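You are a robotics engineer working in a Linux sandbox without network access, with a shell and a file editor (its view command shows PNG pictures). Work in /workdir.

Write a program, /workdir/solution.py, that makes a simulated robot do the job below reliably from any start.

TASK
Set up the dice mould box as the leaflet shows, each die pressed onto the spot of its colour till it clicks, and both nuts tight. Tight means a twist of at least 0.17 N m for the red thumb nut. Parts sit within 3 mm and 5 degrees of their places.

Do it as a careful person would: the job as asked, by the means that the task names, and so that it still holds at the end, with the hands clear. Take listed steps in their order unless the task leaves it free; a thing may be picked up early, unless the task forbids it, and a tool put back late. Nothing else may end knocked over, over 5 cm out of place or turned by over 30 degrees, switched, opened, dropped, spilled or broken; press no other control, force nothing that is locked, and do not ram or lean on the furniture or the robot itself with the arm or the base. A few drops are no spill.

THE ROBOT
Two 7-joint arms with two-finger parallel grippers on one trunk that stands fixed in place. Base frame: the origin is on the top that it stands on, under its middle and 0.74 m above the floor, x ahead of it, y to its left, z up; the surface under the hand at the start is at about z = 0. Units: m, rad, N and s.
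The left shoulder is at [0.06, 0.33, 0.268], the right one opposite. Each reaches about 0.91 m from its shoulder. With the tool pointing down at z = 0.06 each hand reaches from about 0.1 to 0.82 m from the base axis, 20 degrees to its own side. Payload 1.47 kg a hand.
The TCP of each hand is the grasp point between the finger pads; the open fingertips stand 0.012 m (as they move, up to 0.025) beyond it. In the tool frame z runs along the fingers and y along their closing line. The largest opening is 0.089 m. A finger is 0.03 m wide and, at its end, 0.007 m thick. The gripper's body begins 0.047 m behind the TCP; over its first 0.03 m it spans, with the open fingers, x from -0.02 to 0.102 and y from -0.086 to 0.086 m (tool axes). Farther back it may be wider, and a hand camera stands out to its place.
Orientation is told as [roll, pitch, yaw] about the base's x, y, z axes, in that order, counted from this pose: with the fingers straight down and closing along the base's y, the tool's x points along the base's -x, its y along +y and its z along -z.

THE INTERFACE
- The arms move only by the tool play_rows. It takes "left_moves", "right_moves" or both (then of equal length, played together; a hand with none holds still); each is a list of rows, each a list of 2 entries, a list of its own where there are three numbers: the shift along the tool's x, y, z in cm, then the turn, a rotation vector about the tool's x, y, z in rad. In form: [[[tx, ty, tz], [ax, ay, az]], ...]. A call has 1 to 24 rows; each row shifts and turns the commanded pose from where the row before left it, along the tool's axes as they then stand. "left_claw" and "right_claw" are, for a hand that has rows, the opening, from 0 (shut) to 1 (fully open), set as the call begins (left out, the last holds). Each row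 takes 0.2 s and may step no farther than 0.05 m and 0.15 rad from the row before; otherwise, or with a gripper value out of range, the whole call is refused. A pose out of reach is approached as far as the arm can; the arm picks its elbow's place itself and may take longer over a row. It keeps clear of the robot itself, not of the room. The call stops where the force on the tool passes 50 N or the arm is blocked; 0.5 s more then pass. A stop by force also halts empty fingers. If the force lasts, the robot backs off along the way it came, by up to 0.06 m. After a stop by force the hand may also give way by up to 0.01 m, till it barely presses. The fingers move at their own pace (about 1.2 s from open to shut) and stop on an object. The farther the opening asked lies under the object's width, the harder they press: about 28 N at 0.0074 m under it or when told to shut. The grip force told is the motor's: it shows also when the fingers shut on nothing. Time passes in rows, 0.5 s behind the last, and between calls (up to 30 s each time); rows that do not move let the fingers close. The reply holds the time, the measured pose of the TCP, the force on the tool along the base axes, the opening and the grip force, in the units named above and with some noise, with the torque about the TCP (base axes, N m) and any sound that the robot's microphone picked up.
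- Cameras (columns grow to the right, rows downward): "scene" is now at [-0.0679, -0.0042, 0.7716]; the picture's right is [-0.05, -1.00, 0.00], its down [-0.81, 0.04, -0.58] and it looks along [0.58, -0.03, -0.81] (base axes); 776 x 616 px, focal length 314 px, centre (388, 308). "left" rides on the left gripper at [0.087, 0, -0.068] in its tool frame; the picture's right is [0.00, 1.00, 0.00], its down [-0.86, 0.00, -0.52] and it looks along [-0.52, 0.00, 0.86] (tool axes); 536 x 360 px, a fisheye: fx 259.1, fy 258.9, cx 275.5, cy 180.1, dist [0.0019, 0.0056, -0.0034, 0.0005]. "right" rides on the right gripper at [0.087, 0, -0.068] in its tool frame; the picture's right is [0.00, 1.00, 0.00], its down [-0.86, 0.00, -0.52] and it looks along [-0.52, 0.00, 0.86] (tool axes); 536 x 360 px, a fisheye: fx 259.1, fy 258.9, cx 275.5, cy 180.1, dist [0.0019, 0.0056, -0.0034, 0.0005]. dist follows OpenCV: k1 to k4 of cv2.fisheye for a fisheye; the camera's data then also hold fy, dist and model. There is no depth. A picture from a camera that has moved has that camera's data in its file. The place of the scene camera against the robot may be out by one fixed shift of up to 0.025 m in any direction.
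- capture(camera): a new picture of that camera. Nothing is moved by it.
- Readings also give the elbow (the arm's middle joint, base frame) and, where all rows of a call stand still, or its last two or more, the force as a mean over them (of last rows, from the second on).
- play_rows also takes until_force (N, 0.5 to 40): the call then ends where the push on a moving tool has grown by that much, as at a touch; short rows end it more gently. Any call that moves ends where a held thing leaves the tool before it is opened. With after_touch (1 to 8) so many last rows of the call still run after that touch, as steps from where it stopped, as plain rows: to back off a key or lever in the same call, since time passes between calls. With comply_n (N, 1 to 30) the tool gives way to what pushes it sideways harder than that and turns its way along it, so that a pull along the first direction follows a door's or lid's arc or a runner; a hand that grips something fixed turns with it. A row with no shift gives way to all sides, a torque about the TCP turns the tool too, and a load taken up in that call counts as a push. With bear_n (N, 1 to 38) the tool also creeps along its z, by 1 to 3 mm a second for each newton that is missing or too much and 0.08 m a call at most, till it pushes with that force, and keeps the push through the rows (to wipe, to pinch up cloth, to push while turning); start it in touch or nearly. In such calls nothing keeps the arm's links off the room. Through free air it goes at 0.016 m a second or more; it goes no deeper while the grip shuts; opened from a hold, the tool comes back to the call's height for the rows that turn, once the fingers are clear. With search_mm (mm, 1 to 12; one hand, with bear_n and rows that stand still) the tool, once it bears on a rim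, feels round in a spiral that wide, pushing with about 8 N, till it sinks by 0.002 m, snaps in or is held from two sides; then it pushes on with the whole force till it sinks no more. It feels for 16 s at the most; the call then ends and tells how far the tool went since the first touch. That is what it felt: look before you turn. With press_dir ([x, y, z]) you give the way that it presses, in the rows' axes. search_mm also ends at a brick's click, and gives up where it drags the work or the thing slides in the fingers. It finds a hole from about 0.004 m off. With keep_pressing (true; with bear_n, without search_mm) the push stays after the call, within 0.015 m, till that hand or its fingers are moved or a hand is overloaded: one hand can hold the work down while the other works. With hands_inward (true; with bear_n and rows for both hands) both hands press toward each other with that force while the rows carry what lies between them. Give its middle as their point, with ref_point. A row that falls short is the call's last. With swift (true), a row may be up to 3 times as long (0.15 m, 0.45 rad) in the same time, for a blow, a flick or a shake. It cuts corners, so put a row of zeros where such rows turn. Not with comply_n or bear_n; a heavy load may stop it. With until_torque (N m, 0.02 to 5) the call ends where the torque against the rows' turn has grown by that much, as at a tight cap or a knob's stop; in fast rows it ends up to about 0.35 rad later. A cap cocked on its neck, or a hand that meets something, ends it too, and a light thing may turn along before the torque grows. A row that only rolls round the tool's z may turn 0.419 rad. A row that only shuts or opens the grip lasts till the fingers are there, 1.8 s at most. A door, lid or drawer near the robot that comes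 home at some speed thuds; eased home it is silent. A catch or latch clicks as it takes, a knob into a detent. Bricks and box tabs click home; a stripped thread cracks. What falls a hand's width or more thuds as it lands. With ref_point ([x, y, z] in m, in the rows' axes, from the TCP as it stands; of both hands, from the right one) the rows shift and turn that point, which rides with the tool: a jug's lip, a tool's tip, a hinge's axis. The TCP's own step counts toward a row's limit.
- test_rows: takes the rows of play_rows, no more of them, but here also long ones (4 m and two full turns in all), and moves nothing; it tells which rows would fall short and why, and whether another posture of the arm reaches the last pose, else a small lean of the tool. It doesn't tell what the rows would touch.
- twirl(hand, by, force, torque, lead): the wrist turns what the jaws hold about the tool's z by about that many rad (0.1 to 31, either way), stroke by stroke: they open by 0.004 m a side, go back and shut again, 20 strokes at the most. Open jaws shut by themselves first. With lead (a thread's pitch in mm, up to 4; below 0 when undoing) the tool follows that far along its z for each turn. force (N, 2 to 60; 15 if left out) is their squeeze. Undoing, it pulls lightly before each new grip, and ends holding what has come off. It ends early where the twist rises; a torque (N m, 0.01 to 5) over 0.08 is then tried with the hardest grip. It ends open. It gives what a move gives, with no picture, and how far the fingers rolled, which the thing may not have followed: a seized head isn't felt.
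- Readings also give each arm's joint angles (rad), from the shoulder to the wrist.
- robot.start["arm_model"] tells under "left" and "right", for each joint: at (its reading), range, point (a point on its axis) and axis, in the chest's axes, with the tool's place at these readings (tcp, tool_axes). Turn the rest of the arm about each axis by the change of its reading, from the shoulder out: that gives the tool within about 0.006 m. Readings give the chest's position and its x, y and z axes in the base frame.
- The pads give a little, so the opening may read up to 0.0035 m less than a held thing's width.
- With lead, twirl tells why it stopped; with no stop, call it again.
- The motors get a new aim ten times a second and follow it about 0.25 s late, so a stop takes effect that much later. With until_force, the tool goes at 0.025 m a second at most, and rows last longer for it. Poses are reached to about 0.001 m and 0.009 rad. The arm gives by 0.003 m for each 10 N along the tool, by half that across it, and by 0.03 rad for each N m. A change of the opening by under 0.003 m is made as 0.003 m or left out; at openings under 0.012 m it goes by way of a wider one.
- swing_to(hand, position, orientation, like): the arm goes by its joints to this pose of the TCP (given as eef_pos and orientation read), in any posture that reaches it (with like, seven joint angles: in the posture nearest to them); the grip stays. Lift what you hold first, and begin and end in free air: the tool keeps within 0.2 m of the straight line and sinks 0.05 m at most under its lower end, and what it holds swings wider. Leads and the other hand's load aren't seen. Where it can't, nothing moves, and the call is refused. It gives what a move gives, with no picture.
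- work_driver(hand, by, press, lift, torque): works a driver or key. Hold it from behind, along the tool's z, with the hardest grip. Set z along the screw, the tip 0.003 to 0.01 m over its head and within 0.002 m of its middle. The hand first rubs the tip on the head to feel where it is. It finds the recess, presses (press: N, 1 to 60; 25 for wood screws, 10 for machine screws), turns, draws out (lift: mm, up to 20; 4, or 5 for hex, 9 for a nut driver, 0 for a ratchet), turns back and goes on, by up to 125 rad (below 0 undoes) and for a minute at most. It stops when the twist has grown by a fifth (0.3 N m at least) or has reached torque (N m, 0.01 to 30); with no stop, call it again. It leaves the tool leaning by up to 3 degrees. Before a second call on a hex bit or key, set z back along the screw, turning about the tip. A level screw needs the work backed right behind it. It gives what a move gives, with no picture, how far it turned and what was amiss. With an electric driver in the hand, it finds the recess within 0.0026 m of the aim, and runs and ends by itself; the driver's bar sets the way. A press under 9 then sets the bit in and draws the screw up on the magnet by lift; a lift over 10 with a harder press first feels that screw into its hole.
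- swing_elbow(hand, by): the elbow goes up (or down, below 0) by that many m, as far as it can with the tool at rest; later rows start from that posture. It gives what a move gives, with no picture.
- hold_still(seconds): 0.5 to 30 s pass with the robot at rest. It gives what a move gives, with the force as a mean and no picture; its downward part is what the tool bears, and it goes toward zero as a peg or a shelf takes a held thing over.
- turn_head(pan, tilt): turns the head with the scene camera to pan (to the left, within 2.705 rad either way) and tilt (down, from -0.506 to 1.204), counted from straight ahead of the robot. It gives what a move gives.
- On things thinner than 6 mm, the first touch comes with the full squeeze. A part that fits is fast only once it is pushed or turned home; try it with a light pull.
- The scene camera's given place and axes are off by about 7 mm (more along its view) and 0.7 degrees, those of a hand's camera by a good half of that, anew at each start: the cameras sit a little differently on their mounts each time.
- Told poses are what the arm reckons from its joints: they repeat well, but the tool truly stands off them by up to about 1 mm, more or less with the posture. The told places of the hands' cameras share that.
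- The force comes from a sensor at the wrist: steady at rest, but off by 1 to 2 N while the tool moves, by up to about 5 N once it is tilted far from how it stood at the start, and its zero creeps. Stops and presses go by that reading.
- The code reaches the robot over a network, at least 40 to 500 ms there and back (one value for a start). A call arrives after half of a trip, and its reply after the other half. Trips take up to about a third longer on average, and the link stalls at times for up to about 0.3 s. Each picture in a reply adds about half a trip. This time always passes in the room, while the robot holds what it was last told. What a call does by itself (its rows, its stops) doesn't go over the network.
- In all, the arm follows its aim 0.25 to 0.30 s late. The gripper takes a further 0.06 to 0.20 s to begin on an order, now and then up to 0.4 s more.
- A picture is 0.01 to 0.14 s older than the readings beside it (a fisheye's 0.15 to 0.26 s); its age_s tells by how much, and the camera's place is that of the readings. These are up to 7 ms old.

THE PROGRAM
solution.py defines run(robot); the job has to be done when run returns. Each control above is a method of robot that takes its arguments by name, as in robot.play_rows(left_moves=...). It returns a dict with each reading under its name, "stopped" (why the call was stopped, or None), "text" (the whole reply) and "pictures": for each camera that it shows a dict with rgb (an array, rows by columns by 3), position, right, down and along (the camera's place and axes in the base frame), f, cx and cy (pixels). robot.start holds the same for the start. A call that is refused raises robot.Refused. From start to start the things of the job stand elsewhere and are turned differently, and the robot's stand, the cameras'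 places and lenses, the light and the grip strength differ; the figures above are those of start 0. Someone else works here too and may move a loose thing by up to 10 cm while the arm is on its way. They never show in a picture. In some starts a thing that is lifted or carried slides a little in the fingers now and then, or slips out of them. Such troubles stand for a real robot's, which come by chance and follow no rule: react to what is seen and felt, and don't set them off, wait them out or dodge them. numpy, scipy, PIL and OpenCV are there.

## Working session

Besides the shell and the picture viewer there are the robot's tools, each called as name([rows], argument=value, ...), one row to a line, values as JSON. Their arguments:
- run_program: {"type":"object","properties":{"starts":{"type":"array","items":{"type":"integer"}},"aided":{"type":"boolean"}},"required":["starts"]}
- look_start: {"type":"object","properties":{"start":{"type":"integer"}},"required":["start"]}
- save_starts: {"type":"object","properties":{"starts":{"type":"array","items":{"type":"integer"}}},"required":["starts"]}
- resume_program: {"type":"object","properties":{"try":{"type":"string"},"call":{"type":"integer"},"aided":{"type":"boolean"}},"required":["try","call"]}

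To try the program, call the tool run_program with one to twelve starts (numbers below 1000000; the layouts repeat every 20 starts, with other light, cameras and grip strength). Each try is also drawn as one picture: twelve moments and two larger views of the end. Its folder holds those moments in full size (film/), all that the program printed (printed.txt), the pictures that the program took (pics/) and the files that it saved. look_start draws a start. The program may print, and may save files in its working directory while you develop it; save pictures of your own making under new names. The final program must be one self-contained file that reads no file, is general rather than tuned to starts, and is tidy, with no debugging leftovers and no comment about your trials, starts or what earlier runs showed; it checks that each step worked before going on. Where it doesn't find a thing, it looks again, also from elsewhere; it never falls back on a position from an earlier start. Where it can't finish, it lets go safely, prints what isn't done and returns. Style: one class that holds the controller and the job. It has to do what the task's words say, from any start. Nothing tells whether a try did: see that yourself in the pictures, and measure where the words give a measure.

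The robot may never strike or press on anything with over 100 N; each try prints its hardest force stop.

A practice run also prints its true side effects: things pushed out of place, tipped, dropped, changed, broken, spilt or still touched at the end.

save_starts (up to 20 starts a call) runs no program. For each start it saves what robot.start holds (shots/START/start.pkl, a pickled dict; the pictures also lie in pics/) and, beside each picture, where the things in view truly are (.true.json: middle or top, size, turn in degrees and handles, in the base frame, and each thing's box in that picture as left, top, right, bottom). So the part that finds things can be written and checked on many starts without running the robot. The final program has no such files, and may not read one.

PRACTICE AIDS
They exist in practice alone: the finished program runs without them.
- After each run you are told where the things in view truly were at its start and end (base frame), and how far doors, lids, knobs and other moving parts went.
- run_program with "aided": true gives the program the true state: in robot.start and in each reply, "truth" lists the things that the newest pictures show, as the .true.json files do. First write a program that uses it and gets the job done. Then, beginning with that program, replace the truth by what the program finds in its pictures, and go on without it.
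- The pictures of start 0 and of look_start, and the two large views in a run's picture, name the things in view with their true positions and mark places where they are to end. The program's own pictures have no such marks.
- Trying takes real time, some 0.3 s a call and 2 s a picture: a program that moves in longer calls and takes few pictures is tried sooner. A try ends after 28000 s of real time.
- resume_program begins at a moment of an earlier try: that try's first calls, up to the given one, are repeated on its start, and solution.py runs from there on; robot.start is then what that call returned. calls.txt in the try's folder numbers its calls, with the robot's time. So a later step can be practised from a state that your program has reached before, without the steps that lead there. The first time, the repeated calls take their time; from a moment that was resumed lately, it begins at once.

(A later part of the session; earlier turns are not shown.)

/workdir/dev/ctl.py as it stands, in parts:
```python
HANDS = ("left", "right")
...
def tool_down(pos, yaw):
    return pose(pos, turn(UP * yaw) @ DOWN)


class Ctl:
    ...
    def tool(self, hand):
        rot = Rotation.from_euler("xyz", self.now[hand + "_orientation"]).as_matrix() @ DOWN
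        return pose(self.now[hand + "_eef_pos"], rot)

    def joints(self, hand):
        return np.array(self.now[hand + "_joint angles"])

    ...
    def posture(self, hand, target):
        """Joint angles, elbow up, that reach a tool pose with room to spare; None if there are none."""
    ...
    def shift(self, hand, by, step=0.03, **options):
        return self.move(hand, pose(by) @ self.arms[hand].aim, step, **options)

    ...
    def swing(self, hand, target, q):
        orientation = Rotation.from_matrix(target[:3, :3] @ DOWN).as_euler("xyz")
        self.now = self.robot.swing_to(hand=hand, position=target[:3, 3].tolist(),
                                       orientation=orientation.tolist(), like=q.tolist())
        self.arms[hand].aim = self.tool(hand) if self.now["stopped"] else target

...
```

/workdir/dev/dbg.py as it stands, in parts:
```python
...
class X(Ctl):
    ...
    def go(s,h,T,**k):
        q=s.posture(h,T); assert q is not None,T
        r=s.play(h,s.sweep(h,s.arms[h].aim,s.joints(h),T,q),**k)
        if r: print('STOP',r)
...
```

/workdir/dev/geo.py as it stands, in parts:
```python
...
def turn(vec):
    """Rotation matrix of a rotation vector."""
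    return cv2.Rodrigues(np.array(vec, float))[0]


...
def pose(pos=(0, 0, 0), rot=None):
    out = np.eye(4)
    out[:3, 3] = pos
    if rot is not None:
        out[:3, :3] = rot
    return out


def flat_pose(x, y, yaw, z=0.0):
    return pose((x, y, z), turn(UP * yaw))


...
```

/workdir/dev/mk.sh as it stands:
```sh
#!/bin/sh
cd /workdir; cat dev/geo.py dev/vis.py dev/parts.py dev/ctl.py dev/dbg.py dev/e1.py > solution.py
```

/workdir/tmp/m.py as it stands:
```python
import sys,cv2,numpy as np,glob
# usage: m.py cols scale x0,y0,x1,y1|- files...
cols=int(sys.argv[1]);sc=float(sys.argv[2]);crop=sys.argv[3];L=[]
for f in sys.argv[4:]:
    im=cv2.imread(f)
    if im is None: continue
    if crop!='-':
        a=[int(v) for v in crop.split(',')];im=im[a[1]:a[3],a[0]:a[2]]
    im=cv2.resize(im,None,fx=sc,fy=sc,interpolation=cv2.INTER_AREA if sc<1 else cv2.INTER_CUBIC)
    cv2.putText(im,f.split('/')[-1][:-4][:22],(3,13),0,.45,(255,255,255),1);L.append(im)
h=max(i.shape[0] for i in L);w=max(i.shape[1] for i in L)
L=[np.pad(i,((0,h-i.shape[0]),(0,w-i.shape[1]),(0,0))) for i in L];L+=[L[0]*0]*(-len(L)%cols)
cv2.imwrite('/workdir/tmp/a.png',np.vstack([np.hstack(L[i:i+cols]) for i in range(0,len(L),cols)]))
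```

run_program(starts=[2,3,11,18])

```text
start 2: the program ran to its end; ended at 73 s after 10 calls; force stops 0; side effects: none; picture: runs/013_start2/film.png
truly, at the start (base frame, m): mould base middle [0.496, -0.063, 0.044], turned 91.0 degrees; grooved post middle [0.56, -0.264, 0.029], turned -177.0 degrees; grooved post middle [0.601, 0.204, 0.029], turned 7.0 degrees; grooved post middle [0.328, 0.24, 0.029], turned -8.0 degrees; grooved post middle [0.615, -0.003, 0.029], turned 78.0 degrees; long acrylic wall middle [0.445, 0.194, 0.03], turned 89.0 degrees; long acrylic wall middle [0.501, 0.193, 0.03], turned 89.0 degrees; short acrylic wall middle [0.447, 0.329, 0.03], turned 89.0 degrees; short acrylic wall middle [0.503, 0.328, 0.03], turned 89.0 degrees; clamp frame middle [0.415, -0.357, 0.005], turned 88.0 degrees; red four-sided die middle [0.571, -0.438, 0.006], turned 96.0 degrees; orange six-sided die middle [0.619, -0.527, 0.01], turned 57.0 degrees; yellow eight-sided die middle [0.638, -0.12, 0.009], turned -31.0 degrees; green ten-sided die middle [0.628, 0.059, 0.01], turned 57.0 degrees; pink percentile die middle [0.513, -0.255, 0.01], turned -54.0 degrees; blue twelve-sided die middle [0.613, -0.299, 0.01], turned -118.0 degrees
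truly, at the end (base frame, m): mould base middle [0.496, -0.063, 0.044], turned 91.0 degrees; grooved post middle [0.56, -0.264, 0.029], turned -177.0 degrees; grooved post middle [0.601, 0.204, 0.029], turned 7.0 degrees; grooved post middle [0.328, 0.24, 0.029], turned -8.0 degrees; grooved post middle [0.615, -0.003, 0.029], turned 78.0 degrees; long acrylic wall middle [0.445, 0.194, 0.03], turned 89.0 degrees; long acrylic wall middle [0.501, 0.193, 0.03], turned 89.0 degrees; short acrylic wall middle [0.447, 0.329, 0.03], turned 89.0 degrees; short acrylic wall middle [0.503, 0.328, 0.03], turned 89.0 degrees; clamp frame middle [0.415, -0.357, 0.005], turned 88.0 degrees; red four-sided die middle [0.571, -0.438, 0.006], turned 96.0 degrees; orange six-sided die middle [0.619, -0.527, 0.01], turned 57.0 degrees; yellow eight-sided die middle [0.638, -0.12, 0.009], turned -31.0 degrees; green ten-sided die middle [0.628, 0.059, 0.01], turned 57.0 degrees; pink percentile die middle [0.513, -0.255, 0.01], turned -54.0 degrees; blue twelve-sided die middle [0.613, -0.299, 0.01], turned -118.0 degrees

start 3: the program ran to its end; ended at 74 s after 10 calls; force stops 0; side effects: none; picture: runs/013_start3/film.png
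truly, at the start (base frame, m): mould base middle [0.486, -0.077, 0.044], turned 85.0 degrees; grooved post middle [0.365, 0.032, 0.029], turned -40.0 degrees; grooved post middle [0.364, -0.053, 0.029], turned 11.0 degrees; grooved post middle [0.606, -0.006, 0.029], turned 159.0 degrees; grooved post middle [0.569, 0.129, 0.029], turned 178.0 degrees; long acrylic wall middle [0.459, 0.151, 0.03], turned 89.0 degrees; long acrylic wall middle [0.515, 0.15, 0.03], turned 89.0 degrees; short acrylic wall middle [0.461, 0.286, 0.03], turned 89.0 degrees; short acrylic wall middle [0.517, 0.285, 0.03], turned 89.0 degrees; clamp frame middle [0.512, -0.508, 0.005], turned 95.0 degrees; red four-sided die middle [0.642, -0.075, 0.006], turned 56.0 degrees; orange six-sided die middle [0.599, -0.185, 0.01], turned -90.0 degrees; yellow eight-sided die middle [0.604, -0.275, 0.009], turned 160.0 degrees; green ten-sided die middle [0.342, -0.145, 0.01], turned 75.0 degrees; pink percentile die middle [0.467, -0.284, 0.01], turned -59.0 degrees; blue twelve-sided die middle [0.31, -0.286, 0.01], turned -113.0 degrees
truly, at the end (base frame, m): mould base middle [0.486, -0.077, 0.044], turned 85.0 degrees; grooved post middle [0.365, 0.032, 0.029], turned -40.0 degrees; grooved post middle [0.364, -0.053, 0.029], turned 11.0 degrees; grooved post middle [0.606, -0.006, 0.029], turned 159.0 degrees; grooved post middle [0.569, 0.129, 0.029], turned 178.0 degrees; long acrylic wall middle [0.459, 0.151, 0.03], turned 89.0 degrees; long acrylic wall middle [0.515, 0.15, 0.03], turned 89.0 degrees; short acrylic wall middle [0.461, 0.286, 0.03], turned 89.0 degrees; short acrylic wall middle [0.517, 0.285, 0.03], turned 89.0 degrees; clamp frame middle [0.512, -0.508,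 0.005], turned 95.0 degrees; red four-sided die middle [0.642, -0.075, 0.006], turned 56.0 degrees; orange six-sided die middle [0.599, -0.185, 0.01], turned -90.0 degrees; yellow eight-sided die middle [0.604, -0.275, 0.009], turned 160.0 degrees; green ten-sided die middle [0.342, -0.145, 0.01], turned 75.0 degrees; pink percentile die middle [0.467, -0.284, 0.01], turned -59.0 degrees; blue twelve-sided die middle [0.31, -0.286, 0.01], turned -113.0 degrees

start 11: the program ran to its end; ended at 73 s after 10 calls; force stops 0; side effects: none; picture: runs/013_start11/film.png
truly, at the start (base frame, m): mould base middle [0.552, -0.134, 0.044], turned -35.0 degrees; grooved post middle [0.353, 0.013, 0.029], turned 111.0 degrees; grooved post middle [0.361, 0.072, 0.029], turned 137.0 degrees; grooved post middle [0.542, 0.366, 0.029], turned 22.0 degrees; grooved post middle [0.572, 0.262, 0.029], turned 5.0 degrees; long acrylic wall middle [0.452, 0.15, 0.03], turned 90.0 degrees; long acrylic wall middle [0.508, 0.15, 0.03], turned 90.0 degrees; short acrylic wall middle [0.452, 0.285, 0.03], turned 90.0 degrees; short acrylic wall middle [0.508, 0.285, 0.03], turned 90.0 degrees; clamp frame middle [0.43, -0.39, 0.005], turned 90.0 degrees; red four-sided die middle [0.366, -0.15, 0.006], turned -11.0 degrees; orange six-sided die middle [0.62, -0.49, 0.01], turned -74.0 degrees; yellow eight-sided die middle [0.609, -0.33, 0.009], turned -127.0 degrees; green ten-sided die middle [0.459, -0.557, 0.01], turned -41.0 degrees; pink percentile die middle [0.248, -0.319, 0.01], turned -79.0 degrees; blue twelve-sided die middle [0.327, -0.231, 0.01], turned 129.0 degrees
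truly, at the end (base frame, m): mould base middle [0.552, -0.134, 0.044], turned -35.0 degrees; grooved post middle [0.353, 0.013, 0.029], turned 111.0 degrees; grooved post middle [0.361, 0.072, 0.029], turned 137.0 degrees; grooved post middle [0.542, 0.366, 0.029], turned 22.0 degrees; grooved post middle [0.572, 0.262, 0.029], turned 5.0 degrees; long acrylic wall middle [0.452, 0.15, 0.03], turned 90.0 degrees; long acrylic wall middle [0.508, 0.15, 0.03], turned 90.0 degrees; short acrylic wall middle [0.452, 0.285, 0.03], turned 90.0 degrees; short acrylic wall middle [0.508, 0.285, 0.03], turned 90.0 degrees; clamp frame middle [0.43, -0.39, 0.005], turned 90.0 degrees; red four-sided die middle [0.366, -0.15, 0.006], turned -11.0 degrees; orange six-sided die middle [0.62, -0.49, 0.01], turned -74.0 degrees; yellow eight-sided die middle [0.609, -0.33, 0.009], turned -127.0 degrees; green ten-sided die middle [0.459, -0.557, 0.01], turned -41.0 degrees; pink percentile die middle [0.248, -0.319, 0.01], turned -79.0 degrees; blue twelve-sided die middle [0.327, -0.231, 0.01], turned 129.0 degrees

start 18: the program ran to its end; ended at 73 s after 10 calls; force stops 0; side effects: none; picture: runs/013_start18/film.png
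truly, at the start (base frame, m): mould base middle [0.479, 0.205, 0.044], turned 157.0 degrees; grooved post middle [0.331, -0.017, 0.029], turned 85.0 degrees; grooved post middle [0.806, 0.388, 0.029], turned -164.0 degrees; grooved post middle [0.757, 0.396, 0.029], turned -40.0 degrees; grooved post middle [0.582, 0.602, 0.029], turned 45.0 degrees; long acrylic wall middle [0.602, 0.449, 0.03], turned 38.0 degrees; long acrylic wall middle [0.637, 0.405, 0.03], turned 38.0 degrees; short acrylic wall middle [0.708, 0.533, 0.03], turned 38.0 degrees; short acrylic wall middle [0.743, 0.489, 0.03], turned 38.0 degrees; clamp frame middle [0.231, 0.076, 0.005], turned 34.0 degrees; red four-sided die middle [0.149, -0.117, 0.006], turned -109.0 degrees; orange six-sided die middle [0.39, 0.376, 0.01], turned -96.0 degrees; yellow eight-sided die middle [0.292, -0.09, 0.009], turned 91.0 degrees; green ten-sided die middle [0.104, 0.233, 0.01], turned -145.0 degrees; pink percentile die middle [0.041, 0.166, 0.01], turned 110.0 degrees; blue twelve-sided die middle [0.132, -0.229, 0.01], turned 102.0 degrees
truly, at the end (base frame, m): mould base middle [0.479, 0.205, 0.044], turned 157.0 degrees; grooved post middle [0.331, -0.017, 0.029], turned 85.0 degrees; grooved post middle [0.806, 0.388, 0.029], turned -164.0 degrees; grooved post middle [0.757, 0.396, 0.029], turned -40.0 degrees; grooved post middle [0.582, 0.602, 0.029], turned 45.0 degrees; long acrylic wall middle [0.602, 0.449, 0.03], turned 38.0 degrees; long acrylic wall middle [0.637, 0.405, 0.03], turned 38.0 degrees; short acrylic wall middle [0.708, 0.533, 0.03], turned 38.0 degrees; short acrylic wall middle [0.743, 0.489, 0.03], turned 38.0 degrees; clamp frame middle [0.231, 0.076, 0.005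], turned 34.0 degrees; red four-sided die middle [0.149, -0.117, 0.006], turned -109.0 degrees; orange six-sided die middle [0.39, 0.376, 0.01], turned -96.0 degrees; yellow eight-sided die middle [0.292, -0.09, 0.009], turned 91.0 degrees; green ten-sided die middle [0.104, 0.233, 0.01], turned -145.0 degrees; pink percentile die middle [0.041, 0.166, 0.01], turned 110.0 degrees; blue twelve-sided die middle [0.132, -0.229, 0.01], turned 102.0 degrees
```

```bash
cd /workdir; ls -la --time-style=full-iso runs/01[3-6]*/printed.txt runs/01[3-6]*/scene0.pkl
```

```text
-rw-r--r-- 1 agent agent       0 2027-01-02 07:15:13.982858243 +0000 runs/013_start11/printed.txt
-rw-r--r-- 1 agent agent 1436406 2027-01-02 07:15:21.251685252 +0000 runs/013_start11/scene0.pkl
-rw-r--r-- 1 agent agent       0 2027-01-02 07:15:14.153291775 +0000 runs/013_start18/printed.txt
-rw-r--r-- 1 agent agent 1436401 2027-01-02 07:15:21.298174945 +0000 runs/013_start18/scene0.pkl
-rw-r--r-- 1 agent agent       0 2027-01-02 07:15:14.198110887 +0000 runs/013_start2/printed.txt
-rw-r--r-- 1 agent agent 1436419 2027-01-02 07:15:20.691901472 +0000 runs/013_start2/scene0.pkl
-rw-r--r-- 1 agent agent       0 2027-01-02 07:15:13.971714505 +0000 runs/013_start3/printed.txt
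-rw-r--r-- 1 agent agent 1436413 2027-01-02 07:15:21.280149733 +0000 runs/013_start3/scene0.pkl
```

```bash
cd /workdir; ls runs/013_start2/pics; python tmp/m.py 2 1 - runs/013_start18/pics/*scene.png
```

```text
000_left.json
000_left.png
000_right.json
000_right.png
000_scene.json
000_scene.png
005_scene.json
005_scene.png
007_scene.json
007_scene.png
009_scene.json
009_scene.png
```

View /workdir/tmp/a.png

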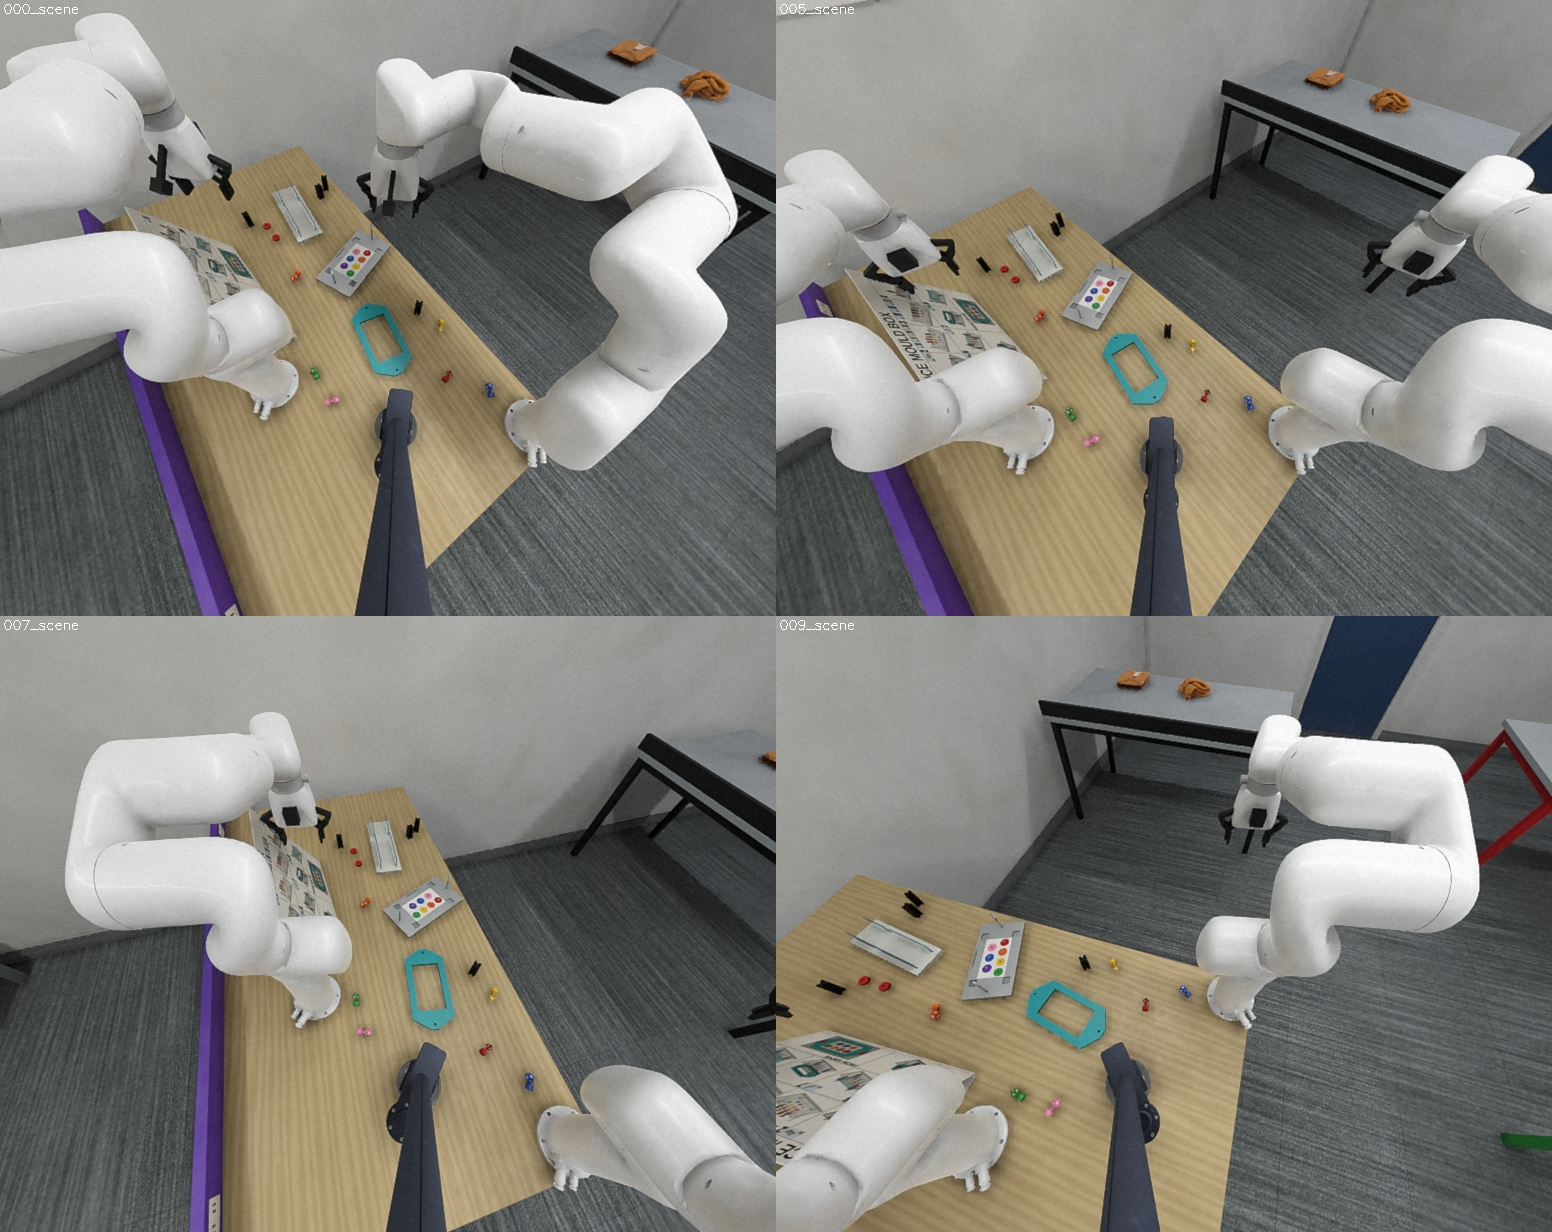

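```bash
cd /workdir; cat tmp/ba.py | head -50; cat > dev/e1.py <<'E'
def view(s,h,radius,az,z,tilt):
    side=1 if h=='left' else -1;a=side*np.radians(az);sh=s.arms[h].points[0]
    return flat_pose(sh[0],sh[1],a)@pose([radius,0,z],turn([0,-np.radians(tilt),0]))@tool_down([0,0,0],np.pi)
def run(robot):
    s=X(robot);out=[]
    for h in HANDS:
        s.shift(h,[0,0,.37-s.tool(h)[2,3]],step=.04,opening=0.0)
    for h in HANDS:
        T=view(s,h,.32,40,.35,0);s.swing(h,T,s.posture(h,T))
    for h in HANDS:
        for v in [(.42,18,.32,20),(.5,-15,.32,0),(.44,-30,.32,20),(.3,-45,.33,0),(.32,40,.33,0)]:
            T=view(s,h,*v);s.go(h,T)
            print(h,v,np.abs(s.joints(h)-s.posture(h,T)).max().round(2))
            d=robot.capture(camera=h)['pictures'][h];out.append((h,d,{k:v for k,v in s.now.items() if k not in('pictures','text')}))
    pickle.dump(out,open('views.pkl','wb'))
E
dev/mk.sh
```

```text
import sys;sys.path.insert(0,'dev')
from cam import *
from scipy.optimize import least_squares
from scipy.spatial.transform import Rotation as Rot
from scipy.ndimage import map_coordinates
np.set_printoptions(precision=2,suppress=True,linewidth=150)
def corr(c,d):
    A=np.array([c['right'],c['down'],c['along']]); c=dict(c)
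    c['position']=np.array(c['position'])+d[:3]@A
    B=Rot.from_rotvec(d[3:6]).as_matrix().T@A
    c['right'],c['down'],c['along']=B
    if len(d)>6: c['f']*=1+d[6]; c['fy']*=1+d[6]
    return c
S=np.array([[-48,17],[-16,17],[16,17],[48,17],[-34,-17],[0,-17],[34,-17]])*1e-3
def W(b,P):
    P=np.array(P,float)
    if P.shape[-1]==2: P=np.concatenate([P,np.zeros(P.shape[:-1]+(1,))],-1)
    return P@Rot.from_euler('z',b[3]).as_matrix().T+b[:3]
def edges(c,b,S,r,rng):
    lab=cv2.cvtColor(c['rgb'].astype('f4')/255,cv2.COLOR_RGB2YCrCb)
    out=[]
    a=np.linspace(0,2*np.pi,40,endpoint=False); u=np.c_[np.cos(a),np.sin(a)]
    t=np.linspace(-rng,rng,41)
    for k,s in enumerate(S):
        P=s+u[:,None,:]*(r+t)[None,:,None]
        m=proj(c,W(b,P))
        v=np.stack([map_coordinates(c['rgb'][...,i].astype('f4'),[m[...,1],m[...,0]],order=1) for i in range(3)],-1)
        i0=np.median(v[:,:3].reshape(-1,3),0); o=np.median(v[:,-3:].reshape(-1,3),0)
        al=((v-o)@(i0-o))/((i0-o)@(i0-o))
        for j in range(len(a)):
            x=np.nonzero((al[j,:-1]>=.5)&(al[j,1:]<.5))[0]
            if len(x)==1:
                x=x[0];w=(al[j,x]-.5)/(al[j,x]-al[j,x+1]); out.append((k,*(m[j,x]*(1-w)+m[j,x+1]*w)))
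    return np.array(out).reshape(-1,3)
if __name__=='__main__':
  res={}
  for h in ('left','right'):
    C=[load(f'runs/007_start0/{h}{i}.pkl') for i in range(15)]
    b=np.array([0.526,0.01,0.010,np.radians(-150)]); d=np.zeros(7); Sx=S.copy(); r=0.013
    if h=='left':
        im=warp(C[2],W(b,[-.13,.075]),W(b,[.0003,0])-b[:3],W(b,[0,-.0003])-b[:3],866,500); cv2.imwrite('tmp/a.png',im[...,::-1])
    kin=np.zeros((15,3))
    if h=='right': d=np.array([-3,-5,5,-1,6.5,-3,0])*1e-3;b[2]=.014
    for it,rng in enumerate((.005,.004,.003,.003)):
        def cam(i,d,kin):
            c=corr(C[i],d); c['position']=c['position']+kin[i]; return c
        E=[edges(cam(i,d,kin),b,Sx,r,rng) for i in range(15)]
        def f(x):
            d=x[:7];b=x[7:11];Sx=x[11:25].reshape(7,2);r=x[25];kin=x[26:].reshape(15,3);o=[]
            for i,e in enumerate(E):
```

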